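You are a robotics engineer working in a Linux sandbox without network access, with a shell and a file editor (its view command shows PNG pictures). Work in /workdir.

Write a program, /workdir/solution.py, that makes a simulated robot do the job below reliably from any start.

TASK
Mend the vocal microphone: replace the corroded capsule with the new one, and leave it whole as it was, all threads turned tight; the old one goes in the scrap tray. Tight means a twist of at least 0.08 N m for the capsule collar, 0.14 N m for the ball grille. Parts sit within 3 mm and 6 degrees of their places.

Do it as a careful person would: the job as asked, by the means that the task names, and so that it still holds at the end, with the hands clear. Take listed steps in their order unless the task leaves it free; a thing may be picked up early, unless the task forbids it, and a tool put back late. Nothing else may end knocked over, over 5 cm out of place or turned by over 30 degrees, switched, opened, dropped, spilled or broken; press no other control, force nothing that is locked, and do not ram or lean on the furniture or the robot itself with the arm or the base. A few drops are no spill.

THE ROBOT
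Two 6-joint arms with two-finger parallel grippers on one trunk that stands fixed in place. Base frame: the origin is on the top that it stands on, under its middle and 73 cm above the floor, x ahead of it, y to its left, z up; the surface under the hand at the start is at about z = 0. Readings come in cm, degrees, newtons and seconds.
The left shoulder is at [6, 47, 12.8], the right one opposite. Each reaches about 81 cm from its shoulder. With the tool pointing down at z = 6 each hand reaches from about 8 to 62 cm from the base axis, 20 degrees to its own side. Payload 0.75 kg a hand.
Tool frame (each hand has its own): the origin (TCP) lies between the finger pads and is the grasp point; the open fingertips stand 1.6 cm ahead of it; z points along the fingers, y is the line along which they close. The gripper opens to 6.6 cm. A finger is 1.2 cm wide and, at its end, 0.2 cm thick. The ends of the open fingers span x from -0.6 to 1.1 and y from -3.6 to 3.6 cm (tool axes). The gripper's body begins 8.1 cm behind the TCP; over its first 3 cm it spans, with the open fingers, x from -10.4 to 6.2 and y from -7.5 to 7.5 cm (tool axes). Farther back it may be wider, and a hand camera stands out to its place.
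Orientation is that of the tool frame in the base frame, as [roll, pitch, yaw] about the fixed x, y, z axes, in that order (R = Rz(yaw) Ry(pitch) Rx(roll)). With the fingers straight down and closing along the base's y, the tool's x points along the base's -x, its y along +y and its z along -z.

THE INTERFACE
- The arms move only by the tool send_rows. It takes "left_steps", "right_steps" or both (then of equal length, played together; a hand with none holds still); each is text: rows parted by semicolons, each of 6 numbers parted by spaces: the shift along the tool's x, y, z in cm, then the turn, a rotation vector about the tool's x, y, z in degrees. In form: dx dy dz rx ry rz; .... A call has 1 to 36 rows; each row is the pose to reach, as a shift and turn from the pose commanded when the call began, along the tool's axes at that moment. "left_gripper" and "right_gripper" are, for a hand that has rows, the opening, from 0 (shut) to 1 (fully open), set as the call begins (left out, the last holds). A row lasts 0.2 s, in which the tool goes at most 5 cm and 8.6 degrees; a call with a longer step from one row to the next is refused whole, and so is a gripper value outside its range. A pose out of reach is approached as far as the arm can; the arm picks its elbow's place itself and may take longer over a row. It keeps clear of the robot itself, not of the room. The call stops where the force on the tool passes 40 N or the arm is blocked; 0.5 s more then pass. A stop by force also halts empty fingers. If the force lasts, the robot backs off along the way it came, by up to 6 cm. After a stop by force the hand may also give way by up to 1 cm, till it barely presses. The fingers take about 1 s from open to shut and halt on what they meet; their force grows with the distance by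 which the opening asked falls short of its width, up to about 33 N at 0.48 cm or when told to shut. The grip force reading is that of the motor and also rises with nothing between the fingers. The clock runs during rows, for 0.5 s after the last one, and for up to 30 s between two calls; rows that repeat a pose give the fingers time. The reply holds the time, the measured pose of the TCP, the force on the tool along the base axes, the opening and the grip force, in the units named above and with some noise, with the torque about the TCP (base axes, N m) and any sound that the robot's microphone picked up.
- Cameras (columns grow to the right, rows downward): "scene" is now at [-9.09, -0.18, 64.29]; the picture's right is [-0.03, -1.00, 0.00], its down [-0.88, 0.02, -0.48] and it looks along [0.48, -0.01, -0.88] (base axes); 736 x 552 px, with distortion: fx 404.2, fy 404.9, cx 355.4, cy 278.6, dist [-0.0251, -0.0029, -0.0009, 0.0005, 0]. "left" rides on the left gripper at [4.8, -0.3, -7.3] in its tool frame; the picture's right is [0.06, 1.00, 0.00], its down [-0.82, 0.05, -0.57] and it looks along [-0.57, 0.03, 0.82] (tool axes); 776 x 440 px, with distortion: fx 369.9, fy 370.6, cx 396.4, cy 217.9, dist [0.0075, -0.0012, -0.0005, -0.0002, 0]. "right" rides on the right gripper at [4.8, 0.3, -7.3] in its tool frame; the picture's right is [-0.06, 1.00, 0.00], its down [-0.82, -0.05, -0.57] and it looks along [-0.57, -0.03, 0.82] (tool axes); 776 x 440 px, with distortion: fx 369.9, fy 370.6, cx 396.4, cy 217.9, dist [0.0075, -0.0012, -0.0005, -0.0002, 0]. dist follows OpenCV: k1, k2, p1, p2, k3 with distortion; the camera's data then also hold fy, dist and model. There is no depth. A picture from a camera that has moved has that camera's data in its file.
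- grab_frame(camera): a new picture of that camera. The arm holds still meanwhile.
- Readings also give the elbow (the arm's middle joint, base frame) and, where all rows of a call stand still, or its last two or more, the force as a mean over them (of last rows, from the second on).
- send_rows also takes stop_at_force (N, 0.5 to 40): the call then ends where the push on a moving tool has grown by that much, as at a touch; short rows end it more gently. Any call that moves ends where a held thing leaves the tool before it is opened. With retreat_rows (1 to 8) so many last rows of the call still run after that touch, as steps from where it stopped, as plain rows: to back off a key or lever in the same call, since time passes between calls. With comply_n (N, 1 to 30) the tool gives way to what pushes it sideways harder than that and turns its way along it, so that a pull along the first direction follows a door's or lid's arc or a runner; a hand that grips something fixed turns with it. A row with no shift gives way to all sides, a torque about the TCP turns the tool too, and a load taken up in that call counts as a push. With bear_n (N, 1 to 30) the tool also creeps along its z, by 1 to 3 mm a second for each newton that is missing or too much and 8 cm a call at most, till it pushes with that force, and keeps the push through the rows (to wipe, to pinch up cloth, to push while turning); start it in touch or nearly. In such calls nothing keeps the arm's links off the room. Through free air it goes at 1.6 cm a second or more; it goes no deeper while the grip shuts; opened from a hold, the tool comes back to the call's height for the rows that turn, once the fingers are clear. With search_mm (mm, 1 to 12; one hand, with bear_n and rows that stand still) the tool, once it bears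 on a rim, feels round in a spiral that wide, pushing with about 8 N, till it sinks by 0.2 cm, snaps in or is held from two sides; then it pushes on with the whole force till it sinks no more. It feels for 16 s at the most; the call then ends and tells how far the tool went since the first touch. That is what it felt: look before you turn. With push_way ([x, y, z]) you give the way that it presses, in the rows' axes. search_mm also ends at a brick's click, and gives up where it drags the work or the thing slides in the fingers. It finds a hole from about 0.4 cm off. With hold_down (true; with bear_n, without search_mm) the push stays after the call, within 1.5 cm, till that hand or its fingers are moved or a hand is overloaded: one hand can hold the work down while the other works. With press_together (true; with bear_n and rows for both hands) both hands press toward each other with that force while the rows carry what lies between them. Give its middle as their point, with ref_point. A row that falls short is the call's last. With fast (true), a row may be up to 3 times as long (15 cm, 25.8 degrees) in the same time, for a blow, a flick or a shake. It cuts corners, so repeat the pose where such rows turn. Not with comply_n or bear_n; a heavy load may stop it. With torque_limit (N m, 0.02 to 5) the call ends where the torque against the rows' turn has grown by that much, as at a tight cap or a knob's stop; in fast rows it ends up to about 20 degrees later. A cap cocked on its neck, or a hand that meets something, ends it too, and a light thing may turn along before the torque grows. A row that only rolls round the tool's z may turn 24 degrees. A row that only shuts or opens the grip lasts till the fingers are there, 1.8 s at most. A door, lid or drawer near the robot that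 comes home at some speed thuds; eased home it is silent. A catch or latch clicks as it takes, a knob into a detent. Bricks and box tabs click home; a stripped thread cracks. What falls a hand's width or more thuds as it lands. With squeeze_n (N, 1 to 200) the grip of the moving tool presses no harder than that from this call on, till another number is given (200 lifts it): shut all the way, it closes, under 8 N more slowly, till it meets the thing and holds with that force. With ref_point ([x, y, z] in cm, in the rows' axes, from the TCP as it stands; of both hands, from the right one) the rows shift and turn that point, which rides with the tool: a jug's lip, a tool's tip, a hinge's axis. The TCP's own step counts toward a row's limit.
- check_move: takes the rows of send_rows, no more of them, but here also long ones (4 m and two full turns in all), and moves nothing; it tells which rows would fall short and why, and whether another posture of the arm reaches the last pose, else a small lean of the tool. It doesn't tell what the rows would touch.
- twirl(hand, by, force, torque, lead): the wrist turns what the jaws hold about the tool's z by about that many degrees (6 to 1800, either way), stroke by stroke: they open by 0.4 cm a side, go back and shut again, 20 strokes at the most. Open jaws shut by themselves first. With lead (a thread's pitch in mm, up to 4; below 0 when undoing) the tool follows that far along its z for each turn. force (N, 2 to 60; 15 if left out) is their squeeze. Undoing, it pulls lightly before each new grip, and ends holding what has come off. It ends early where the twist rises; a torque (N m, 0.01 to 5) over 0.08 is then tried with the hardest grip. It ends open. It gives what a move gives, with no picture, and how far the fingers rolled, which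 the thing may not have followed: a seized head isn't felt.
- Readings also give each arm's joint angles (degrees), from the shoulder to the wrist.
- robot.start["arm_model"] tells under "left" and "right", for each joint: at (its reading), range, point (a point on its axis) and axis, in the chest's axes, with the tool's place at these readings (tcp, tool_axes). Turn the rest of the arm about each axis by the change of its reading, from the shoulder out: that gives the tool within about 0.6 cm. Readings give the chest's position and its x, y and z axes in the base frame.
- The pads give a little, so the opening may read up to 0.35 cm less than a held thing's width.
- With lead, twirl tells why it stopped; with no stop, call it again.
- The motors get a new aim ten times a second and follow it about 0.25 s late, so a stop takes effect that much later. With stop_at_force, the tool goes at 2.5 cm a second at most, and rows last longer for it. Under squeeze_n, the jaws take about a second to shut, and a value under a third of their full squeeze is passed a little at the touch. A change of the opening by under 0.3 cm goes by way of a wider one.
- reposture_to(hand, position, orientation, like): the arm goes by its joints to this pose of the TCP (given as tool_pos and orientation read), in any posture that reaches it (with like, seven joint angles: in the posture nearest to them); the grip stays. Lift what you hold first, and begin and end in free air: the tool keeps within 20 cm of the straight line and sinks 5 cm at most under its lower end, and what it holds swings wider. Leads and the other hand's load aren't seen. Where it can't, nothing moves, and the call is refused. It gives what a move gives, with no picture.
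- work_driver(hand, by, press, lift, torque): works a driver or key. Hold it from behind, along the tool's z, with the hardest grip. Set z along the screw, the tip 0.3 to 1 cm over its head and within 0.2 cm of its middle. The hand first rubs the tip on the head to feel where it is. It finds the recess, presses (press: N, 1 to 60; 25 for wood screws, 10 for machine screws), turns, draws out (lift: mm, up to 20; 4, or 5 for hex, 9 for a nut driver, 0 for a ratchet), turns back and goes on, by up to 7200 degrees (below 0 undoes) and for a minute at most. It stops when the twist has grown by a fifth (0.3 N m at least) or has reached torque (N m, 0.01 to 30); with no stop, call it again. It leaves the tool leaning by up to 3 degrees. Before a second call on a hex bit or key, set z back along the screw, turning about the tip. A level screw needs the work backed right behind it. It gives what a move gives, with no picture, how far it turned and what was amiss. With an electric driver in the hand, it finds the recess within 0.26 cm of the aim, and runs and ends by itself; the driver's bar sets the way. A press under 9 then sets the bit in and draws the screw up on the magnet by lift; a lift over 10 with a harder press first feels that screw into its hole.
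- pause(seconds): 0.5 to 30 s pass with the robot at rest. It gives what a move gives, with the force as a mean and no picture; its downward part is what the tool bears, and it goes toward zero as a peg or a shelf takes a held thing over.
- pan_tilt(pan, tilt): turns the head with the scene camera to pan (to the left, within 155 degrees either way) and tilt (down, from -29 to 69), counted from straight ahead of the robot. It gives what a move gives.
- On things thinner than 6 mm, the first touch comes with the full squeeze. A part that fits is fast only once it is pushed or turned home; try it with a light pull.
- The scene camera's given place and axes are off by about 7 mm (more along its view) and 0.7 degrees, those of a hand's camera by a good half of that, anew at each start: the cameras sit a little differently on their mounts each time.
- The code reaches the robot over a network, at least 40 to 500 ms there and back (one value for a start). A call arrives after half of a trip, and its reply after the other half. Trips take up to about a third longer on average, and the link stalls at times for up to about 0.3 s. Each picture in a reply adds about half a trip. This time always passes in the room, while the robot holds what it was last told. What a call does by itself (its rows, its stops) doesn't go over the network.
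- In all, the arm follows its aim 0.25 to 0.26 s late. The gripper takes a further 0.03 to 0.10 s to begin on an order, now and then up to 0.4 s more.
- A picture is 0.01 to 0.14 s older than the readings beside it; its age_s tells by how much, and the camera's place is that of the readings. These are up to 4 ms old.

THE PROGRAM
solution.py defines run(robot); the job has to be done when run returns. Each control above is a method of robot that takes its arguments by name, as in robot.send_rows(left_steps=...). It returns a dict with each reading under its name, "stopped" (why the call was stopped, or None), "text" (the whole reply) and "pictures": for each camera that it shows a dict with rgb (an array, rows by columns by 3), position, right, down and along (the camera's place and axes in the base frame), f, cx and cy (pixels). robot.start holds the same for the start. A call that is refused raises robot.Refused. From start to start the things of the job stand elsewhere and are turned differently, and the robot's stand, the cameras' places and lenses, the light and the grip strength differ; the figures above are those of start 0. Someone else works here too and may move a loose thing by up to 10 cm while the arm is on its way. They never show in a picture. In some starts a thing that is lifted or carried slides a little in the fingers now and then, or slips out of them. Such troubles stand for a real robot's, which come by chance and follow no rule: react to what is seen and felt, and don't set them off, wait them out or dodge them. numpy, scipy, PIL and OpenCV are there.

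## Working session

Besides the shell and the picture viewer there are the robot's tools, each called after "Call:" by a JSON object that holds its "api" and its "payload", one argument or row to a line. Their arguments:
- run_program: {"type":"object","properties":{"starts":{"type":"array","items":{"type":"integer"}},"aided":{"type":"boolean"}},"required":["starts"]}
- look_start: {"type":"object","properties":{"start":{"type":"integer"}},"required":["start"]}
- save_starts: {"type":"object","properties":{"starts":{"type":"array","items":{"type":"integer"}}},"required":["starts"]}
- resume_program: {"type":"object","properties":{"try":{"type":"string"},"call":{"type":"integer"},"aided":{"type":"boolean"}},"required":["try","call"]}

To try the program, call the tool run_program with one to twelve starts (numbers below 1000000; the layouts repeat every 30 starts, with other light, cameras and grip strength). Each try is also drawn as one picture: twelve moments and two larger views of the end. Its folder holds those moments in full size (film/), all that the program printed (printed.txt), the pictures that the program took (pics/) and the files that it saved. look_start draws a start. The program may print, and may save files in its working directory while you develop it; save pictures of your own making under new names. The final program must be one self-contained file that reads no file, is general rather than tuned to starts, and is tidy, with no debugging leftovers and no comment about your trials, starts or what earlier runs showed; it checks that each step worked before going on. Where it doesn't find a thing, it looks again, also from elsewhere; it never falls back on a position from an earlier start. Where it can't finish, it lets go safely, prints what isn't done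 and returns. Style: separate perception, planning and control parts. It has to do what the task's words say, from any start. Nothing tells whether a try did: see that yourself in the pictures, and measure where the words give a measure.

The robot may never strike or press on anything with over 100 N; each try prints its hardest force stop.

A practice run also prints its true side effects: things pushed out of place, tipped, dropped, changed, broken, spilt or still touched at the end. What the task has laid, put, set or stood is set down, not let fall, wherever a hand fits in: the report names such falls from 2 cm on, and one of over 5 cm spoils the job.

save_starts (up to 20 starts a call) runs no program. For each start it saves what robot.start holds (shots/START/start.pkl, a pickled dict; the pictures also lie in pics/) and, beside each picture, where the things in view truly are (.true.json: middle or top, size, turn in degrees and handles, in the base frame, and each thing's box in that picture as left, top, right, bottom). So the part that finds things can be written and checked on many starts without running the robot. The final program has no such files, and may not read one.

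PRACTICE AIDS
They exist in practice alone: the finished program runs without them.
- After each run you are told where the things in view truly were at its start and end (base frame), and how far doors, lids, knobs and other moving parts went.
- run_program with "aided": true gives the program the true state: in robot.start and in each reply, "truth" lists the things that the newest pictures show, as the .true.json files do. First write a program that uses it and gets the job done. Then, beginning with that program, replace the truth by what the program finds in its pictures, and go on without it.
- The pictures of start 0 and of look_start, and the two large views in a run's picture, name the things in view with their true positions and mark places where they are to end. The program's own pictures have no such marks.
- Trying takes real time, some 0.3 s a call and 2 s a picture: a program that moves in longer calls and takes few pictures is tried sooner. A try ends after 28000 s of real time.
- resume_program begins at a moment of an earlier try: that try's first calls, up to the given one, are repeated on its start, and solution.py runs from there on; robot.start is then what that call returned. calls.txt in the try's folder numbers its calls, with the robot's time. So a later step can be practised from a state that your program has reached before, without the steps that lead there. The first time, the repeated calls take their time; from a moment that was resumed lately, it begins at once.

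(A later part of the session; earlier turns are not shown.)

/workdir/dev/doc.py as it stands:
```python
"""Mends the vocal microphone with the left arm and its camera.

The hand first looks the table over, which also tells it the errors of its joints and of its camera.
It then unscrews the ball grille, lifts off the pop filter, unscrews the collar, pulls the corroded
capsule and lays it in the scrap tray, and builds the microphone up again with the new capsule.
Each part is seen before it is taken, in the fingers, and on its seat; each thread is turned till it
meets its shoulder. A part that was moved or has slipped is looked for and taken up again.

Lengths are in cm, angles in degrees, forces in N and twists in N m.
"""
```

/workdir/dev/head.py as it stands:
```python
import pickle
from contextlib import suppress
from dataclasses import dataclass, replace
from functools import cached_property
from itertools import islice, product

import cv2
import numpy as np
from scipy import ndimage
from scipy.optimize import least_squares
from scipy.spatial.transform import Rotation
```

Call:
{"api": "run_program", "payload": {
  "starts": [612,613,614,615,616,617,618,619,620,621],
  "aided": true
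}}

```text
start 612: the program ran to its end; ended at 3369 s after 1928 calls; force stops 0; side effects: none; picture: runs/049_start612/film.png
truly, at the start (base frame, cm): new capsule middle [26.3, 23.4, 2.0], turned -20.0 degrees; ball grille middle [19.8, 10.0, 15.1], turned -90.0 degrees; scrap tray top [12.8, 3.0, 0.4], turned -53.0 degrees; diffuser leaflet middle [56.7, -42.0, 13.3], turned -90.0 degrees; diffuser frame middle [27.3, -42.0, 1.6], turned -90.0 degrees; extra long block middle [40.8, -25.5, 5.3], turned -91.0 degrees; medium block middle [24.8, -58.5, 2.8], turned -99.0 degrees; capsule stand middle [16.8, 23.0, 1.3], turned -90.0 degrees; short block middle [32.8, -25.5, 1.5], turned -91.0 degrees; microphone leaflet middle [50.8, 14.0, 13.3], turned -78.0 degrees; long block middle [24.8, -25.5, 4.0], turned -83.0 degrees; extra long block middle [32.8, -17.5, 5.3], turned -85.0 degrees; short block middle [40.8, -17.5, 1.5], turned -94.0 degrees; long block middle [24.8, -17.5, 4.0], turned -94.0 degrees; short block middle [16.8, -25.5, 1.5], turned -83.0 degrees
truly, at the end (base frame, cm): ball grille middle [19.8, 10.0, 15.1], turned 31.0 degrees; corroded capsule middle [12.8, 2.7, 2.4], turned -128.0 degrees; scrap tray top [12.8, 3.1, 0.4], turned -53.0 degrees; capsule stand middle [16.8, 23.0, 1.3], turned -90.0 degrees; diffuser leaflet middle [56.7, -42.0, 13.3], turned -90.0 degrees; diffuser frame middle [27.3, -42.0, 1.6], turned -90.0 degrees; scrap tray middle [12.8, 3.1, 1.4], turned -53.0 degrees; extra long block middle [40.8, -25.5, 5.3], turned -91.0 degrees; medium block middle [24.8, -58.5, 2.8], turned -99.0 degrees; short block middle [32.8, -25.5, 1.5], turned -91.0 degrees; long block middle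 [24.8, -25.5, 4.0], turned -83.0 degrees; microphone leaflet middle [50.8, 14.0, 13.3], turned -78.0 degrees; extra long block middle [32.8, -17.5, 5.3], turned -85.0 degrees; short block middle [40.8, -17.5, 1.5], turned -94.0 degrees; long block middle [24.8, -17.5, 4.0], turned -94.0 degrees; short block middle [16.8, -25.5, 1.5], turned -83.0 degrees
123 PLAN [('collar', 'over', 1), ('filter', 'over', 1), ('corroded', 'raised', 0)]
303 DROP ('corroded', 'raised', 0) [18.89  8.98 19.37]
303 Setback: dropped on purpose
451 DROP ('collar', 'over', 1) [18.83  9.07 20.73]
451 Setback: dropped on purpose
532 Setback: the capsule collar didn't slide on
679 DROP ('filter', 'over', 1) [19.2   8.85 20.93]
679 Setback: dropped on purpose
777 Setback: the pop filter isn't where it was
876 Setback: the pop filter isn't where it was
975 Setback: the pop filter isn't where it was
1074 Setback: the pop filter isn't where it was
1173 Setback: the pop filter isn't where it was
1273 Setback: the pop filter isn't where it was
1371 Setback: the pop filter isn't where it was
1470 Setback: the pop filter isn't where it was
1569 Setback: the pop filter isn't where it was
1708 Setback: the pop filter isn't where it was
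1928 The microphone is mended and the corroded capsule is in the scrap tray.
1928 END real 3381s cpu 338s ['new', 'collar', 'filter', 'grille'] True

start 613: the program ran to its end; ended at 4380 s after 2601 calls; force stops 0; side effects: none; picture: runs/049_start613/film.png
truly, at the start (base frame, cm): new capsule middle [27.4, 10.5, 2.0], turned -162.0 degrees; ball grille middle [19.8, 0.0, 15.1], turned -90.0 degrees; scrap tray top [18.8, -12.5, 0.4], turned -81.0 degrees; extra long block middle [40.8, -35.5, 5.3], turned -91.0 degrees; diffuser leaflet middle [56.7, -52.0, 13.3], turned -90.0 degrees; microphone leaflet middle [44.7, -1.0, 13.3], turned -95.0 degrees; capsule stand middle [16.8, 13.0, 1.3], turned -90.0 degrees; short block middle [32.8, -35.5, 1.5], turned -91.0 degrees; diffuser frame middle [27.3, -52.0, 1.6], turned -90.0 degrees; long block middle [24.8, -35.5, 4.0], turned -83.0 degrees; extra long block middle [32.8, -27.5, 5.3], turned -85.0 degrees; short block middle [40.8, -27.5, 1.5], turned -94.0 degrees; long block middle [24.8, -27.5, 4.0], turned -94.0 degrees; medium block middle [24.8, -68.5, 2.8], turned -99.0 degrees; scrap tray middle [18.8, -12.5, 1.4], turned -81.0 degrees; short block middle [16.8, -35.5, 1.5], turned -83.0 degrees
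truly, at the end (base frame, cm): pop filter middle [28.6, 8.9, 1.5], turned -93.0 degrees; new capsule middle [19.8, 0.0, 14.5], turned -176.0 degrees; capsule collar middle [19.8, 0.0, 13.8], turned 0.0 degrees; ball grille middle [25.7, 17.9, 2.9], turned 18.0 degrees; corroded capsule middle [19.0, -12.8, 1.4], turned 171.0 degrees; scrap tray top [18.8, -12.6, 0.4], turned -81.0 degrees; capsule stand middle [16.8, 13.0, 1.3], turned -90.0 degrees; extra long block middle [40.8, -35.5, 5.3], turned -91.0 degrees; diffuser leaflet middle [56.7, -52.0, 13.3], turned -90.0 degrees; short block middle [32.8, -35.5, 1.5], turned -91.0 degrees; diffuser frame middle [27.3, -52.0, 1.6], turned -90.0 degrees; long block middle [24.8, -35.5, 4.0], turned -83.0 degrees; extra long block middle [32.8, -27.5, 5.3], turned -85.0 degrees; short block middle [40.8, -27.5, 1.5], turned -94.0 degrees; long block middle [24.8, -27.5, 4.0], turned -94.0 degrees; medium block middle [24.8, -68.5, 2.8], turned -99.0 degrees
106 PLAN [('filter', 'over', 1), ('filter', 'mid', 1), ('corroded', 'raised', 0)]
291 DROP ('corroded', 'raised', 0) [19.41 -0.56 19.1 ]
291 Setback: dropped on purpose
573 DROP ('filter', 'mid', 1) [15.14  4.64 20.86]
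573 Setback: dropped on purpose
2601 Not done: the pop filter isn't fitted; the ball grille isn't fitted
2601 END real 8515s cpu 4260s ['new', 'collar'] True

start 614: the program ran to its end; ended at 1559 s after 948 calls; force stops 0; side effects: none; picture: runs/049_start614/film.png
truly, at the start (base frame, cm): new capsule middle [9.4, 25.0, 2.0], turned 157.0 degrees; ball grille middle [14.8, 5.0, 15.1], turned -90.0 degrees; scrap tray top [24.6, 3.0, 0.4], turned -37.0 degrees; diffuser leaflet middle [51.7, -47.0, 13.3], turned -90.0 degrees; extra long block middle [35.8, -30.5, 5.3], turned -91.0 degrees; diffuser frame middle [22.3, -47.0, 1.6], turned -90.0 degrees; short block middle [27.8, -30.5, 1.5], turned -91.0 degrees; long block middle [19.8, -30.5, 4.0], turned -83.0 degrees; extra long block middle [27.8, -22.5, 5.3], turned -85.0 degrees; short block middle [35.8, -22.5, 1.5], turned -94.0 degrees; microphone leaflet middle [48.0, 12.9, 13.3], turned -79.0 degrees; long block middle [19.8, -22.5, 4.0], turned -94.0 degrees; short block middle [11.8, -30.5, 1.5], turned -83.0 degrees
truly, at the end (base frame, cm): ball grille middle [14.8, 5.0, 15.1], turned -62.0 degrees; corroded capsule middle [24.6, 3.0, 2.4], turned -61.0 degrees; scrap tray top [24.7, 3.0, 0.4], turned -37.0 degrees; diffuser leaflet middle [51.7, -47.0, 13.3], turned -90.0 degrees; capsule stand middle [11.8, 18.0, 1.3], turned -90.0 degrees; extra long block middle [35.8, -30.5, 5.3], turned -91.0 degrees; scrap tray middle [24.7, 3.0, 1.4], turned -37.0 degrees; diffuser frame middle [22.3, -47.0, 1.6], turned -90.0 degrees; short block middle [27.8, -30.5, 1.5], turned -91.0 degrees; microphone leaflet middle [48.0, 12.9, 13.3], turned -79.0 degrees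; long block middle [19.8, -30.5, 4.0], turned -83.0 degrees; extra long block middle [27.8, -22.5, 5.3], turned -85.0 degrees; short block middle [35.8, -22.5, 1.5], turned -94.0 degrees; long block middle [19.8, -22.5, 4.0], turned -94.0 degrees; short block middle [11.8, -30.5, 1.5], turned -83.0 degrees
108 PLAN [('collar', 'raised', 0), ('collar', 'over', 1), ('corroded', 'raised', 0)]
247 DROP ('collar', 'raised', 0) [14.6   5.27 20.43]
247 Setback: dropped on purpose
287 Setback: stopped in row 9 (left hand): the held thing left the tool; the commanded pose is now the measured one
385 DROP ('corroded', 'raised', 0) [14.43  4.54 19.39]
385 Setback: dropped on purpose
525 DROP ('collar', 'over', 1) [14.28  4.57 20.65]
525 Setback: dropped on purpose
557 Setback: stopped in row 9 (left hand): the held thing left the tool; the commanded pose is now the measured one
582 Setback: stopped in row 9 (left hand): the held thing left the tool; the commanded pose is now the measured one
948 The microphone is mended and the corroded capsule is in the scrap tray.
948 END real 1424s cpu 50s ['new', 'collar', 'filter', 'grille'] True

start 615: the program ran to its end; ended at 2049 s after 839 calls; force stops 0; side effects: vocal capsule old was dropped, not set down; picture: runs/049_start615/film.png
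truly, at the start (base frame, cm): new capsule middle [12.7, 12.6, 2.0], turned -15.0 degrees; ball grille middle [14.8, 5.0, 15.1], turned -90.0 degrees; scrap tray top [17.4, -11.9, 0.4], turned -58.0 degrees; diffuser leaflet middle [51.7, -47.0, 13.3], turned -90.0 degrees; microphone leaflet middle [39.9, 15.5, 13.3], turned -95.0 degrees; extra long block middle [35.8, -30.5, 5.3], turned -91.0 degrees; diffuser frame middle [22.3, -47.0, 1.6], turned -90.0 degrees; short block middle [27.8, -30.5, 1.5], turned -91.0 degrees; capsule stand middle [11.8, 18.0, 1.3], turned -90.0 degrees; long block middle [19.8, -30.5, 4.0], turned -83.0 degrees; extra long block middle [27.8, -22.5, 5.3], turned -85.0 degrees; medium block middle [19.8, -63.5, 2.8], turned -99.0 degrees; short block middle [35.8, -22.5, 1.5], turned -94.0 degrees; long block middle [19.8, -22.5, 4.0], turned -94.0 degrees; short block middle [11.8, -30.5, 1.5], turned -83.0 degrees
truly, at the end (base frame, cm): pop filter middle [1.7, 19.1, 1.5], turned -119.0 degrees; new capsule middle [12.7, 12.6, 2.0], turned -15.0 degrees; capsule collar middle [19.6, 24.5, 0.7], turned -45.0 degrees; ball grille middle [22.8, 15.5, 2.9], turned 107.0 degrees; corroded capsule middle [9.3, 5.2, 1.0], turned -64.0 degrees; scrap tray top [17.4, -11.9, 0.4], turned -58.0 degrees; diffuser leaflet middle [51.7, -47.0, 13.3], turned -90.0 degrees; capsule stand middle [11.8, 18.0, 1.3], turned -90.0 degrees; microphone leaflet middle [39.9, 15.5, 13.3], turned -95.0 degrees; extra long block middle [35.8, -30.5, 5.3], turned -91.0 degrees; diffuser frame middle [22.3, -47.0, 1.6], turned -90.0 degrees; short block middle [27.8, -30.5, 1.5], turned -91.0 degrees; long block middle [19.8, -30.5, 4.0], turned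 -83.0 degrees; extra long block middle [27.8, -22.5, 5.3], turned -85.0 degrees; medium block middle [19.8, -63.5, 2.8], turned -99.0 degrees; short block middle [35.8, -22.5, 1.5], turned -94.0 degrees
103 PLAN [('grille', 'raised', 0), ('filter', 'mid', 1), ('corroded', 'raised', 0)]
105 DROP ('grille', 'raised', 0) [14.01  4.96 22.97]
105 Setback: dropped on purpose
338 DROP ('corroded', 'raised', 0) [13.84  4.02 19.6 ]
338 Setback: dropped on purpose
376 Setback: the corroded capsule can't be reached
393 Setback: the corroded capsule can't be reached
410 Setback: the corroded capsule can't be reached
427 Setback: the corroded capsule can't be reached
444 Setback: the corroded capsule can't be reached
461 Setback: the corroded capsule can't be reached
478 Setback: the corroded capsule can't be reached
495 Setback: the corroded capsule can't be reached
512 Setback: the corroded capsule can't be reached
529 Setback: the corroded capsule can't be reached
546 Setback: the corroded capsule can't be reached
563 Setback: the corroded capsule can't be reached
580 Setback: the corroded capsule can't be reached
597 Setback: the corroded capsule can't be reached
614 Setback: the corroded capsule can't be reached
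631 Setback: the corroded capsule can't be reached
648 Setback: the corroded capsule can't be reached
665 Setback: the corroded capsule can't be reached
682 Setback: the corroded capsule can't be reached
699 Setback: the corroded capsule can't be reached
716 Setback: the corroded capsule can't be reached
733 Setback: the corroded capsule can't be reached
750 Setback: the corroded capsule can't be reached
767 Setback: the corroded capsule can't be reached
784 Setback: the corroded capsule can't be reached
801 Setback: the corroded capsule can't be reached
818 Setback: the corroded capsule can't be reached
835 Setback: the corroded capsule can't be reached
839 Not done: the corroded capsule isn't in the scrap tray; the new capsule isn't fitted; the capsule collar isn't fitted; the pop filter isn't fitted; the ball grille isn't fitted
839 END real 2475s cpu 560s [] False

start 616: the program ran to its end; ended at 1220 s after 848 calls; force stops 0; side effects: none; picture: runs/049_start616/film.png
truly, at the start (base frame, cm): new capsule middle [23.8, -1.2, 2.0], turned -126.0 degrees; ball grille middle [19.8, 0.0, 15.1], turned -90.0 degrees; scrap tray top [12.3, -12.2, 0.4], turned -55.0 degrees; microphone leaflet middle [41.9, 11.9, 13.3], turned -86.0 degrees; extra long block middle [40.8, -35.5, 5.3], turned -91.0 degrees; diffuser leaflet middle [56.7, -52.0, 13.3], turned -90.0 degrees; capsule stand middle [16.8, 13.0, 1.3], turned -90.0 degrees; short block middle [32.8, -35.5, 1.5], turned -91.0 degrees; diffuser frame middle [27.3, -52.0, 1.6], turned -90.0 degrees; long block middle [24.8, -35.5, 4.0], turned -83.0 degrees; extra long block middle [32.8, -27.5, 5.3], turned -85.0 degrees; short block middle [40.8, -27.5, 1.5], turned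 -94.0 degrees; long block middle [24.8, -27.5, 4.0], turned -94.0 degrees; medium block middle [24.8, -68.5, 2.8], turned -99.0 degrees; short block middle [16.8, -35.5, 1.5], turned -83.0 degrees; scrap tray middle [12.3, -12.2, 1.4], turned -55.0 degrees
truly, at the end (base frame, cm): pop filter middle [19.9, -0.1, 15.9], turned 31.0 degrees; capsule collar middle [19.8, 0.0, 13.8], turned 1.0 degrees; ball grille middle [14.2, 35.3, 2.9], turned 21.0 degrees; corroded capsule middle [12.3, -9.5, 1.4], turned 157.0 degrees; scrap tray top [12.3, -12.1, 0.4], turned -55.0 degrees; capsule stand middle [16.8, 13.0, 1.3], turned -90.0 degrees; extra long block middle [40.8, -35.5, 5.3], turned -91.0 degrees; diffuser leaflet middle [56.7, -52.0, 13.3], turned -90.0 degrees; microphone leaflet middle [41.9, 11.9, 13.3], turned -86.0 degrees; short block middle [32.8, -35.5, 1.5], turned -91.0 degrees; diffuser frame middle [27.3, -52.0, 1.6], turned -90.0 degrees; long block middle [24.8, -35.5, 4.0], turned -83.0 degrees; extra long block middle [32.8, -27.5, 5.3], turned -85.0 degrees; short block middle [40.8, -27.5, 1.5], turned -94.0 degrees; long block middle [24.8, -27.5, 4.0], turned -94.0 degrees; medium block middle [24.8, -68.5, 2.8], turned -99.0 degrees
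108 PLAN [('filter', 'raised', 0), ('grille', 'over', 1), ('corroded', 'raised', 0)]
154 DROP ('filter', 'raised', 0) [18.75 -1.03 20.25]
154 Setback: dropped on purpose
332 DROP ('corroded', 'raised', 0) [18.74 -1.24 18.97]
332 Setback: dropped on purpose
664 DROP ('grille', 'over', 1) [18.98 -0.39 23.07]
664 Setback: dropped on purpose
667 Setback: the ball grille didn't slide on
677 Setback: something is in the way of the ball grille
688 Setback: something is in the way of the ball grille
699 Setback: something is in the way of the ball grille
710 Setback: something is in the way of the ball grille
721 Setback: something is in the way of the ball grille
732 Setback: something is in the way of the ball grille
743 Setback: something is in the way of the ball grille
744 Setback: there is no clear way
745 Setback: there is no clear way
746 Setback: there is no clear way
747 Setback: there is no clear way
759 Setback: something is in the way of the ball grille
761 Setback: stopped in row 29 (left hand): the held thing left the tool; the commanded pose is now the measured one
788 Setback: the arm fell short
796 Setback: the arm fell short
804 Setback: the arm fell short
808 Setback: the arm fell short
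812 Setback: the arm fell short
816 Setback: the arm fell short
820 Setback: the arm fell short
824 Setback: the arm fell short
828 Setback: the arm fell short
832 Setback: the arm fell short
836 Setback: the arm fell short
840 Setback: the arm fell short
844 Setback: the arm fell short
848 Not done: the ball grille isn't fitted
848 END real 1417s cpu 160s ['new', 'collar', 'filter'] True

start 617: the program ran to its end; ended at 1372 s after 773 calls; force stops 0; side effects: vocal grille is still touched; picture: runs/049_start617/film.png
truly, at the start (base frame, cm): new capsule middle [9.1, 12.7, 1.0], turned 172.0 degrees; ball grille middle [19.8, 10.0, 15.1], turned -90.0 degrees; scrap tray top [18.2, -5.3, 0.4], turned -91.0 degrees; diffuser frame middle [27.3, -42.0, 1.6], turned -90.0 degrees; medium block middle [24.8, -58.5, 2.8], turned -99.0 degrees; diffuser leaflet middle [56.7, -42.0, 13.3], turned -90.0 degrees; long block middle [24.8, -25.5, 4.0], turned -83.0 degrees; extra long block middle [40.8, -25.5, 5.3], turned -91.0 degrees; short block middle [32.8, -25.5, 1.5], turned -91.0 degrees; short block middle [16.8, -25.5, 1.5], turned -83.0 degrees; extra long block middle [32.8, -17.5, 5.3], turned -85.0 degrees; microphone leaflet middle [49.5, 13.0, 13.3], turned -80.0 degrees; capsule stand middle [9.8, 20.1, 1.3], turned -93.0 degrees; long block middle [24.8, -17.5, 4.0], turned -94.0 degrees
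truly, at the end (base frame, cm): pop filter middle [19.9, 10.0, 15.9], turned -166.0 degrees; capsule collar middle [19.8, 10.0, 13.8], turned -2.0 degrees; ball grille middle [36.0, 24.0, 4.6], turned -134.0 degrees; corroded capsule middle [18.6, -6.3, 1.4], turned -7.0 degrees; scrap tray top [18.4, -5.8, 0.4], turned -94.0 degrees; microphone leaflet middle [49.5, 13.0, 13.3], turned -80.0 degrees; capsule stand middle [9.8, 20.1, 1.3], turned -93.0 degrees; diffuser frame middle [27.3, -42.0, 1.6], turned -90.0 degrees; medium block middle [24.8, -58.5, 2.8], turned -99.0 degrees; scrap tray middle [18.4, -5.8, 1.4], turned -94.0 degrees; diffuser leaflet middle [56.7, -42.0, 13.3], turned -90.0 degrees; long block middle [24.8, -25.5, 4.0], turned -83.0 degrees; extra long block middle [40.8, -25.5, 5.3], turned -91.0 degrees; short block middle [32.8, -25.5, 1.5], turned -91.0 degrees; short block middle [16.8, -25.5, 1.5], turned -83.0 degrees; extra long block middle [32.8, -17.5, 5.3], turned -85.0 degrees
100 PLAN [('corroded', 'mid', 0), ('grille', 'mid', 1), ('corroded', 'raised', 0)]
271 DROP ('corroded', 'raised', 0) [19.51 10.01 19.22]
271 Setback: dropped on purpose
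313 DROP ('corroded', 'mid', 0) [18.85  4.1  17.61]
313 Setback: dropped on purpose
694 DROP ('grille', 'mid', 1) [22.42 17.69 21.48]
694 Setback: dropped on purpose
742 Setback: there is no clear way
743 Setback: there is no clear way
744 Setback: there is no clear way
745 Setback: there is no clear way
746 Setback: there is no clear way
747 Setback: there is no clear way
748 Setback: there is no clear way
749 Setback: there is no clear way
750 Setback: there is no clear way
751 Setback: there is no clear way
752 Setback: there is no clear way
753 Setback: there is no clear way
754 Setback: there is no clear way
755 Setback: there is no clear way
756 Setback: there is no clear way
757 Setback: there is no clear way
758 Setback: there is no clear way
759 Setback: there is no clear way
760 Setback: there is no clear way
761 Setback: there is no clear way
762 Setback: there is no clear way
763 Setback: there is no clear way
764 Setback: there is no clear way
765 Setback: there is no clear way
766 Setback: there is no clear way
767 Setback: there is no clear way
768 Setback: there is no clear way
773 Not done: the ball grille isn't fitted
773 END real 1899s cpu 429s ['new', 'collar', 'filter'] True

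start 618: the program ran to its end; ended at 5820 s after 2611 calls; force stops 0; side effects: vocal capsule old was dropped, not set down; picture: runs/049_start618/film.png
truly, at the start (base frame, cm): new capsule middle [4.6, 23.1, 2.0], turned 29.0 degrees; ball grille middle [14.8, 5.0, 15.1], turned -90.0 degrees; scrap tray top [25.3, -3.9, 0.4], turned 56.0 degrees; diffuser leaflet middle [51.7, -47.0, 13.3], turned -90.0 degrees; extra long block middle [35.8, -30.5, 5.3], turned -91.0 degrees; diffuser frame middle [22.3, -47.0, 1.6], turned -90.0 degrees; short block middle [27.8, -30.5, 1.5], turned -91.0 degrees; microphone leaflet middle [44.4, 12.6, 13.3], turned -88.0 degrees; long block middle [19.8, -30.5, 4.0], turned -83.0 degrees; extra long block middle [27.8, -22.5, 5.3], turned -85.0 degrees; medium block middle [19.8, -63.5, 2.8], turned -99.0 degrees; short block middle [35.8, -22.5, 1.5], turned -94.0 degrees; long block middle [19.8, -22.5, 4.0], turned -94.0 degrees; capsule stand middle [11.8, 18.0, 1.3], turned -90.0 degrees; short block middle [11.8, -30.5, 1.5], turned -83.0 degrees
truly, at the end (base frame, cm): pop filter middle [27.4, 8.9, 1.5], turned 135.0 degrees; new capsule middle [13.5, 26.4, 1.0], turned 129.0 degrees; capsule collar middle [1.6, 19.1, 0.7], turned -73.0 degrees; ball grille middle [21.5, 16.1, 2.9], turned -27.0 degrees; corroded capsule middle [19.8, -2.4, 1.9], turned -149.0 degrees; scrap tray top [25.7, -4.2, 0.4], turned 58.0 degrees; diffuser leaflet middle [51.7, -47.0, 13.3], turned -90.0 degrees; capsule stand middle [11.8, 18.0, 1.3], turned -90.0 degrees; extra long block middle [35.8, -30.5, 5.3], turned -91.0 degrees; microphone leaflet middle [44.4, 12.6, 13.3], turned -88.0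 degrees; diffuser frame middle [22.3, -47.0, 1.6], turned -90.0 degrees; short block middle [27.8, -30.5, 1.5], turned -91.0 degrees; long block middle [19.8, -30.5, 4.0], turned -83.0 degrees; extra long block middle [27.8, -22.5, 5.3], turned -85.0 degrees; scrap tray middle [25.7, -4.2, 1.4], turned 58.0 degrees; medium block middle [19.8, -63.5, 2.8], turned -99.0 degrees
112 PLAN [('corroded', 'raised', 0), ('corroded', 'mid', 0), ('corroded', 'raised', 0)]
308 DROP ('corroded', 'raised', 0) [14.59  4.48 19.3 ]
308 Setback: dropped on purpose
353 DROP ('corroded', 'mid', 0) [21.03 -1.8  18.38]
353 Setback: dropped on purpose
454 Setback: the corroded capsule wasn't found
533 Setback: the corroded capsule wasn't found
612 Setback: the corroded capsule wasn't found
689 Setback: the corroded capsule wasn't found
766 Setback: the corroded capsule wasn't found
843 Setback: the corroded capsule wasn't found
920 Setback: the corroded capsule wasn't found
997 Setback: the corroded capsule wasn't found
1074 Setback: the corroded capsule wasn't found
1151 Setback: the corroded capsule wasn't found
1228 Setback: the corroded capsule wasn't found
1305 Setback: the corroded capsule wasn't found
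1382 Setback: the corroded capsule wasn't found
1459 Setback: the corroded capsule wasn't found
1536 Setback: the corroded capsule wasn't found
1613 Setback: the corroded capsule wasn't found
1692 Setback: the corroded capsule wasn't found
1769 Setback: the corroded capsule wasn't found
1846 Setback: the corroded capsule wasn't found
1923 Setback: the corroded capsule wasn't found
2008 Setback: the corroded capsule can't be reached
2117 Setback: the corroded capsule can't be reached
2218 Setback: the corroded capsule wasn't found
2295 Setback: the corroded capsule wasn't found
2374 Setback: the corroded capsule wasn't found
2451 Setback: the corroded capsule wasn't found
2530 Setback: the corroded capsule wasn't found
2607 Setback: the corroded capsule wasn't found
2611 Not done: the corroded capsule isn't in the scrap tray; the new capsule isn't fitted; the capsule collar isn't fitted; the pop filter isn't fitted; the ball grille isn't fitted
2611 END real 6615s cpu 1772s [] False

start 619: the program ran to its end; ended at 1080 s after 783 calls; force stops 0; side effects: vocal capsule old was dropped, not set down; picture: runs/049_start619/film.png
truly, at the start (base frame, cm): new capsule middle [15.2, 32.3, 2.0], turned -10.0 degrees; ball grille middle [19.8, 10.0, 15.1], turned -90.0 degrees; scrap tray top [13.5, 0.6, 0.4], turned -125.0 degrees; diffuser frame middle [27.3, -42.0, 1.6], turned -90.0 degrees; medium block middle [24.8, -58.5, 2.8], turned -99.0 degrees; diffuser leaflet middle [56.7, -42.0, 13.3], turned -90.0 degrees; long block middle [24.8, -25.5, 4.0], turned -83.0 degrees; extra long block middle [40.8, -25.5, 5.3], turned -91.0 degrees; short block middle [32.8, -25.5, 1.5], turned -91.0 degrees; capsule stand middle [16.8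, 23.0, 1.3], turned -90.0 degrees; short block middle [16.8, -25.5, 1.5], turned -83.0 degrees; extra long block middle [32.8, -17.5, 5.3], turned -85.0 degrees; long block middle [24.8, -17.5, 4.0], turned -94.0 degrees; medium block middle [16.8, -17.5, 2.8], turned -88.0 degrees; short block middle [40.8, -17.5, 1.5], turned -94.0 degrees
truly, at the end (base frame, cm): ball grille middle [19.8, 10.0, 15.1], turned -1.0 degrees; corroded capsule middle [13.3, 0.3, 1.4], turned -5.0 degrees; scrap tray top [13.0, -0.1, 0.4], turned -128.0 degrees; capsule stand middle [16.8, 23.0, 1.3], turned -90.0 degrees; diffuser frame middle [27.3, -42.0, 1.6], turned -90.0 degrees; medium block middle [24.8, -58.5, 2.8], turned -99.0 degrees; scrap tray middle [13.0, -0.1, 1.4], turned -128.0 degrees; diffuser leaflet middle [56.7, -42.0, 13.3], turned -90.0 degrees; long block middle [24.8, -25.5, 4.0], turned -83.0 degrees; extra long block middle [40.8, -25.5, 5.3], turned -91.0 degrees; short block middle [32.8, -25.5, 1.5], turned -91.0 degrees; microphone leaflet middle [53.3, 11.0, 13.3], turned -82.0 degrees; short block middle [16.8, -25.5, 1.5], turned -83.0 degrees; extra long block middle [32.8, -17.5, 5.3], turned -85.0 degrees; long block middle [24.8, -17.5, 4.0], turned -94.0 degrees; medium block middle [16.8, -17.5, 2.8], turned -88.0 degrees
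101 PLAN [('collar', 'mid', 0), ('corroded', 'mid', 0), ('corroded', 'mid', 0)]
237 DROP ('collar', 'mid', 0) [22.88 14.26 20.79]
237 Setback: dropped on purpose
277 DROP ('corroded', 'mid', 0) [16.48  4.12 17.43]
277 Setback: dropped on purpose
783 The microphone is mended and the corroded capsule is in the scrap tray.
783 END real 1208s cpu 68s ['new', 'collar', 'filter', 'grille'] True

start 620: the program ran to its end; ended at 1154 s after 818 calls; force stops 0; side effects: vocal capsule old was dropped, not set down; picture: runs/049_start620/film.png
truly, at the start (base frame, cm): new capsule middle [20.0, 7.1, 2.0], turned 12.0 degrees; ball grille middle [19.8, 0.0, 15.1], turned -90.0 degrees; scrap tray top [18.1, -12.4, 0.4], turned -107.0 degrees; extra long block middle [40.8, -35.5, 5.3], turned -91.0 degrees; diffuser leaflet middle [56.7, -52.0, 13.3], turned -90.0 degrees; microphone leaflet middle [47.1, 9.6, 13.3], turned -94.0 degrees; capsule stand middle [16.8, 13.0, 1.3], turned -90.0 degrees; short block middle [32.8, -35.5, 1.5], turned -91.0 degrees; diffuser frame middle [27.3, -52.0, 1.6], turned -90.0 degrees; long block middle [24.8, -35.5, 4.0], turned -83.0 degrees; extra long block middle [32.8, -27.5, 5.3], turned -85.0 degrees; short block middle [40.8, -27.5, 1.5], turned -94.0 degrees; long block middle [24.8, -27.5, 4.0], turned -94.0 degrees; medium block middle [24.8, -68.5, 2.8], turned -99.0 degrees; short block middle [16.8, -35.5, 1.5], turned -83.0 degrees; scrap tray middle [18.1, -12.4, 1.4], turned -107.0 degrees
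truly, at the end (base frame, cm): ball grille middle [19.8, 0.0, 15.1], turned 106.0 degrees; corroded capsule middle [18.6, -12.3, 1.4], turned -162.0 degrees; scrap tray top [17.8, -13.2, 0.4], turned -103.0 degrees; capsule stand middle [16.8, 13.0, 1.3], turned -90.0 degrees; extra long block middle [40.8, -35.5, 5.3], turned -91.0 degrees; diffuser leaflet middle [56.7, -52.0, 13.3], turned -90.0 degrees; short block middle [32.8, -35.5, 1.5], turned -91.0 degrees; diffuser frame middle [27.3, -52.0, 1.6], turned -90.0 degrees; long block middle [24.8, -35.5, 4.0], turned -83.0 degrees; extra long block middle [32.8, -27.5, 5.3], turned -85.0 degrees; short block middle [40.8, -27.5, 1.5], turned -94.0 degrees; long block middle [24.8, -27.5, 4.0], turned -94.0 degrees; microphone leaflet middle [47.1, 9.6, 13.3], turned -94.0 degrees; medium block middle [24.8, -68.5, 2.8], turned -99.0 degrees; short block middle [16.8, -35.5, 1.5], turned -83.0 degrees; medium block middle [16.8, -27.5, 2.8], turned -88.0 degrees
110 PLAN [('corroded', 'mid', 0), ('corroded', 'raised', 0), ('corroded', 'raised', 0)]
295 DROP ('corroded', 'raised', 0) [20.89  0.02 18.99]
295 Setback: dropped on purpose
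337 DROP ('corroded', 'mid', 0) [20.13 -8.66 20.01]
337 Setback: dropped on purpose
818 The microphone is mended and the corroded capsule is in the scrap tray.
818 END real 1193s cpu 69s ['new', 'collar', 'filter', 'grille'] True

start 621: the program ran to its end; ended at 1432 s after 672 calls; force stops 0; side effects: none; picture: runs/049_start621/film.png
truly, at the start (base frame, cm): new capsule middle [19.8, 5.5, 2.9], turned -63.0 degrees; ball grille middle [19.8, 10.0, 15.1], turned -90.0 degrees; scrap tray top [13.3, -3.4, 0.4], turned -86.0 degrees; diffuser frame middle [27.3, -42.0, 1.6], turned -90.0 degrees; medium block middle [24.8, -58.5, 2.8], turned -99.0 degrees; microphone leaflet middle [45.2, 13.5, 13.3], turned -74.0 degrees; capsule stand middle [16.8, 23.0, 1.3], turned -90.0 degrees; diffuser leaflet middle [56.7, -42.0, 13.3], turned -90.0 degrees; long block middle [24.8, -25.5, 4.0], turned -83.0 degrees; extra long block middle [40.8, -25.5, 5.3], turned -91.0 degrees; short block middle [32.8, -25.5, 1.5], turned -91.0 degrees; short block middle [16.8, -25.5, 1.5], turned -83.0 degrees; extra long block middle [32.8, -17.5, 5.3], turned -85.0 degrees; long block middle [24.8, -17.5, 4.0], turned -94.0 degrees; medium block middle [16.8, -17.5, 2.8], turned -88.0 degrees; short block middle [40.8, -17.5, 1.5], turned -94.0 degrees
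truly, at the end (base frame, cm): pop filter middle [6.8, 25.9, 1.5], turned -105.0 degrees; new capsule middle [36.0, 6.6, 1.0], turned -71.0 degrees; capsule collar middle [22.9, 30.9, 0.7], turned 15.0 degrees; ball grille middle [8.8, 17.0, 2.9], turned -15.0 degrees; corroded capsule middle [13.0, -3.1, 1.4], turned 14.0 degrees; scrap tray top [13.3, -3.4, 0.4], turned -86.0 degrees; capsule stand middle [16.8, 23.0, 1.3], turned -90.0 degrees; diffuser frame middle [27.3, -42.0, 1.6], turned -90.0 degrees; microphone leaflet middle [45.2, 13.5, 13.3], turned -74.0 degrees; medium block middle [24.8, -58.5, 2.8], turned -99.0 degrees; scrap tray middle [13.3, -3.4, 1.4], turned -86.0 degrees; diffuser leaflet middle [56.7, -42.0, 13.3], turned -90.0 degrees; long block middle [24.8, -25.5, 4.0], turned -83.0 degrees; extra long block middle [40.8, -25.5, 5.3], turned -91.0 degrees; short block middle [32.8, -25.5, 1.5], turned -91.0 degrees; short block middle [16.8, -25.5, 1.5], turned -83.0 degrees
113 PLAN [('corroded', 'raised', 0), ('filter', 'mid', 1), ('corroded', 'mid', 0)]
292 DROP ('corroded', 'raised', 0) [19.86  9.86 19.36]
292 Setback: dropped on purpose
334 DROP ('corroded', 'mid', 0) [18.15  4.14 17.31]
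334 Setback: dropped on purpose
404 Setback: the new capsule isn't where it was
434 Setback: the new capsule can't be reached
443 Setback: the new capsule can't be reached
452 Setback: the new capsule can't be reached
461 Setback: the new capsule can't be reached
470 Setback: the new capsule can't be reached
479 Setback: the new capsule can't be reached
488 Setback: the new capsule can't be reached
497 Setback: the new capsule can't be reached
506 Setback: the new capsule can't be reached
515 Setback: the new capsule can't be reached
524 Setback: the new capsule can't be reached
533 Setback: the new capsule can't be reached
542 Setback: the new capsule can't be reached
551 Setback: the new capsule can't be reached
560 Setback: the new capsule can't be reached
569 Setback: the new capsule can't be reached
578 Setback: the new capsule can't be reached
587 Setback: the new capsule can't be reached
596 Setback: the new capsule can't be reached
605 Setback: the new capsule can't be reached
614 Setback: the new capsule can't be reached
623 Setback: the new capsule can't be reached
632 Setback: the new capsule can't be reached
641 Setback: the new capsule can't be reached
650 Setback: the new capsule can't be reached
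659 Setback: the new capsule can't be reached
668 Setback: the new capsule can't be reached
672 Not done: the new capsule isn't fitted; the capsule collar isn't fitted; the pop filter isn't fitted; the ball grille isn't fitted
672 END real 1742s cpu 390s [] True
```

```bash
cd /workdir && ls && wc -l src/* && ls runs | tail -30 && cat final.sh build.sh dev/drops.py
```

```text
__pycache__
build.sh
dev
final.sh
pics
runs
shots
solution.py
src
start0
  134 src/a_geometry.py
  124 src/b_parts.py
  123 src/c1_views.py
  118 src/c2_fit.py
   71 src/c3_calibration.py
   83 src/c4_maps.py
   57 src/c5_finding.py
  121 src/d1_bench.py
  239 src/d2_planner.py
  171 src/e_arm.py
  396 src/f_hand.py
  182 src/g_job.py
 1819 total
045_start70219
045_start70220
045_start70222
045_start70224
045_start70225
045_start70227
046_start70219
047_start600
047_start601
047_start602
047_start603
047_start604
047_start605
047_start606
047_start607
047_start608
047_start609
047_start610
047_start611
048_start602
049_start612
049_start613
049_start614
049_start615
049_start616
049_start617
049_start618
049_start619
049_start620
049_start621
#!/bin/bash
cd /workdir; { cat dev/doc.py; grep -v '^import pickle' dev/head.py; for f in src/*.py; do cat $f; echo; echo; done; } | python3 -c "import sys; print(sys.stdin.read().rstrip())" > solution.py; python3 -m py_compile solution.py
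#!/bin/bash
# dev build: sources + instrumentation (+ extra files); R="run:call run:call" resumes from a checkpoint
cd /workdir; { cat dev/head.py; for f in src/*.py; do cat $f; echo; echo; done; cat dev/tail.py "$@"; if [ -n "$R" ]; then echo "RESUME=[(a.split(':')[0],int(a.split(':')[1])) for a in '$R'.split()]"; fi; } > solution.py; python3 -m py_compile solution.py

# ---- practice only: let go of the load on purpose, to exercise the recovery
_D=dict(rng=None,done=set())
def _drop(hand,where):
    if not hand.load: return
    if _D['rng'] is None:
        _D['rng']=np.random.default_rng(int(_S['rec'].start['pictures']['left']['rgb'].sum()))
        keys=[(p,w,ph) for p in ('grille','filter','collar') for w in ('raised','mid') for ph in (0,1)]+[('corroded','raised',0),('corroded','mid',0),('new','raised',1),('new','mid',1)]+[(p,'over',1) for p in ('new','collar','filter','grille')]
        _D['plan']=PLAN or [keys[i] for i in _D['rng'].choice(len(keys),2,replace=False)]+[('corroded',str(_D['rng'].choice(['raised','mid'])),0)]; print('PLAN',_D['plan'])
    key=(_fmt(hand.load.part),where,int(_S['job'].scrapped))
    if key in _D['plan'] and key not in _D['done']:
        _D['done'].add(key); a=hand.arm; a.grip(hand.load.part.width+0.8); a.grip(0); print('DROP',key,a.pose[:3,3]); raise Setback('dropped on purpose')
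PLAN=None
def _raise(s,_f=Hand.raise_load): _f(s); _drop(s,'raised')
Hand.raise_load=_raise
def _go(s,pose,_f=Hand.go):
    if s.load and pose is not None and (w:=s.way_to(pose)) is not None and 'plan' in _D and (k:=(_fmt(s.load.part),'mid',int(_S['job'].scrapped))) in _D['plan'] and k not in _D['done']:
        w=[s.arm.joints]+w; i=int(np.argmax([np.abs(a-b)[:3].max() for a,b in zip(w,w[1:])])); u=_D['rng'].uniform(.3,.7); s.arm.travel(w[1:i+1]+[w[i]*u+w[i+1]*(1-u)]); _drop(s,'mid')
    _f(s,pose)
    if s.load and s.bench.over_mic(pose[:3,3]): _drop(s,'over')
Hand.go=_go
```

```bash
cd /workdir && cat src/g_job.py
```

```text
# ======================================================================
# Control: the job
# ======================================================================

class Job:
    """Takes the microphone apart, scraps the old capsule and builds it up with the new one."""

    MOST_STEPS, MOST_SETBACKS = 120, 30

    def __init__(self, robot):
        self.arm, self.bench = Arm(robot, Rig(robot.start)), Bench()
        self.hand = Hand(self.arm, self.bench)
        self.scout, self.planner = Scout(self.hand), self.hand.planner
        self.scrapped, self.unchecked, self.misses = False, None, 0

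    def run(self):
        """Tells if the job got done."""
        setbacks = 0
        for _ in range(self.MOST_STEPS):
            try:
                if self.step():
                    return True
            except Setback as setback:
                print("Setback:", setback)
                with suppress(Setback):
                    self.recover()
                setbacks += 1
                if setbacks == self.MOST_SETBACKS:
                    break
        return False

    def step(self):
        """Does the next thing that is due. Tells if the job is done."""
        bench, stack = self.bench, self.bench.stack
        loose = [part for part in (MENDED if self.scrapped else (OLD, *MENDED)) if part not in stack]
        if bench.relief is None:
            self.scout.survey()
        elif self.hand.load:
            self.deliver(self.hand.load)
        elif missing := [part for part in loose if part not in bench.poses]:
            self.find(missing[0])
        elif perched := [part for part in loose if bench.over_mic(bench.places[part])]:
            self.take(perched[0])
        elif OLD in stack:
            self.take(stack[-1])
        elif not self.scrapped:
            self.take(OLD)
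        elif self.unchecked in stack:
            self.secure(self.unchecked)
        elif loose:
            self.take(loose[0])
        else:
            return self.check_scrap()
        return False

    def find(self, part):
        self.scout.find(part)
        if part is OLD and self.bench.poses[OLD][2, 3] < 5:
            self.scout.find_tray()
            self.scrapped = self.bench.in_tray(self.bench.places[OLD])

    def take(self, part):
        bench = self.bench
        pose = bench.on_mic(part.home) if part in bench.stack else bench.poses[part]
        if part is OLD:
            self.scout.find_tray()
        if part.twist and bench.over_mic(pose[:3, 3]) and abs(pose[2, 3] - part.home) < 0.45:
            self.hand.unscrew(part, pose[2, 3])
        else:
            self.hand.pick(part, pose)

    def deliver(self, load):
        """Brings the load to the tray, onto the microphone or, to wait or be gripped anew, to the table."""
        due = self.scrapped and load.part in MENDED[len(self.bench.stack):][:1]
        fits = due and load.fit_to_mount and self.misses % 4 < 3
        heading = self.planner.fitting(load) if fits else None
        if load.part is OLD:
            self.scrap(load)
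        elif heading is not None:
            self.fit(load.part, heading)
        else:
            self.park(load)
            self.misses += self.misses % 4 == 3

    def park(self, load):
        pose = self.planner.parking(load)
        if pose is None:
            raise Setback(f"there is no place for the {load.part.name}")
        if not self.hand.set_down(pose):
            self.bench.lumps.append(load.part.waist_at(pose)[:2])
            raise Setback(f"something is in the way of the {load.part.name}")

    def scrap(self, load):
        pose = self.planner.scrapping(load)
        if pose is None or not self.hand.set_down(pose):
            self.scout.find_tray()
            raise Setback("the corroded capsule can't be laid in the tray")
        self.bench.lose(OLD, self.bench.places[OLD])
        self.check_scrap()

    def check_scrap(self):
        """Sees whether the corroded capsule is in the tray."""
        views = self.scout.find_tray()
        self.scrapped = self.scout.mapper.holds(views, self.bench.tray)
        if not self.scrapped:
            self.bench.lose(OLD, self.bench.places[OLD])
            self.find(OLD)
        return self.scrapped

    def fit(self, part, heading):
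        turn = np.radians(137.5 * self.misses)
        miss = np.array([np.cos(turn), np.sin(turn)]) * (0.08 if self.misses > 1 else 0)
        self.misses += 1
        self.unchecked = part
        if not self.hand.slide_on(heading, miss):
            self.planner.shun()
            raise Setback(f"the {part.name} didn't slide on")

    def secure(self, part):
        """Sees that a part which was put on sits right, and screws it down if it has a thread."""
        foot = self.check_seat(part, part.seat)
        if part.twist:
            if not self.hand.tighten(part, foot):
                self.bench.lose(part, self.bench.mic)
                raise Setback(f"the thread of the {part.name} doesn't take")
            self.check_seat(part, part.home)
        self.unchecked, self.misses = None, 0

    def check_seat(self, part, height):
        """Sees that a part stands straight on the microphone, no higher than it should. Returns its height."""
        pose = self.scout.on_microphone(part)
        if pose is None:
            self.bench.lose(part, self.bench.mic)
            raise Setback(f"the {part.name} isn't on the microphone")
        if pose[2, 3] > height + min(0.13 + 0.03 * self.misses, 0.25) or tilt_of(pose) > 5:
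            self.bench.put(part, pose)
            raise Setback(f"the {part.name} doesn't sit right")
        return pose[2, 3]

    def recover(self):
        """Gets the hand clear after a setback, and notes what it has lost."""
        hand, arm, bench = self.hand, self.arm, self.bench
        arm.wait(1.5)
        if hand.emptied:
            bench.lose(hand.load.part, arm.pose[:2, 3])
            hand.load = None
        if hand.load:
            hand.raise_load()
            return
        arm.grip(min(arm.width + 1.5, FULL_OPENING))
        if bench.mic is None or bench.distances(arm.pose[None, :3, 3], bench.posts())[0] < 4:
            hand.withdraw()
        arm.grip(FULL_OPENING)

    def stand_back(self):
        """Sets down what the hand still holds, and takes the hand away from the work."""
        for _ in range(4):
            with suppress(Setback):
                if self.hand.load:
                    self.recover()
                if self.hand.load:
                    self.park(self.hand.load)
                if self.bench.mic is not None:
                    self.hand.go(frame((*self.planner.OPEN_AIR, 25), FINGERS_DOWN))
                return

    def undone(self):
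        """What is left to do, in words."""
        stack = self.bench.stack
        left = [] if self.scrapped else ["the corroded capsule isn't in the scrap tray"]
        unfitted = [part for part in MENDED if part not in stack or part is self.unchecked]
        return left + [f"the {part.name} isn't fitted" for part in unfitted]


def run(robot):
    job = Job(robot)
    done = job.run()
    job.stand_back()
    if done:
        print("The microphone is mended and the corroded capsule is in the scrap tray.")
    else:
        print("Not done:", "; ".join(job.undone()) or "the last check couldn't be made")
```

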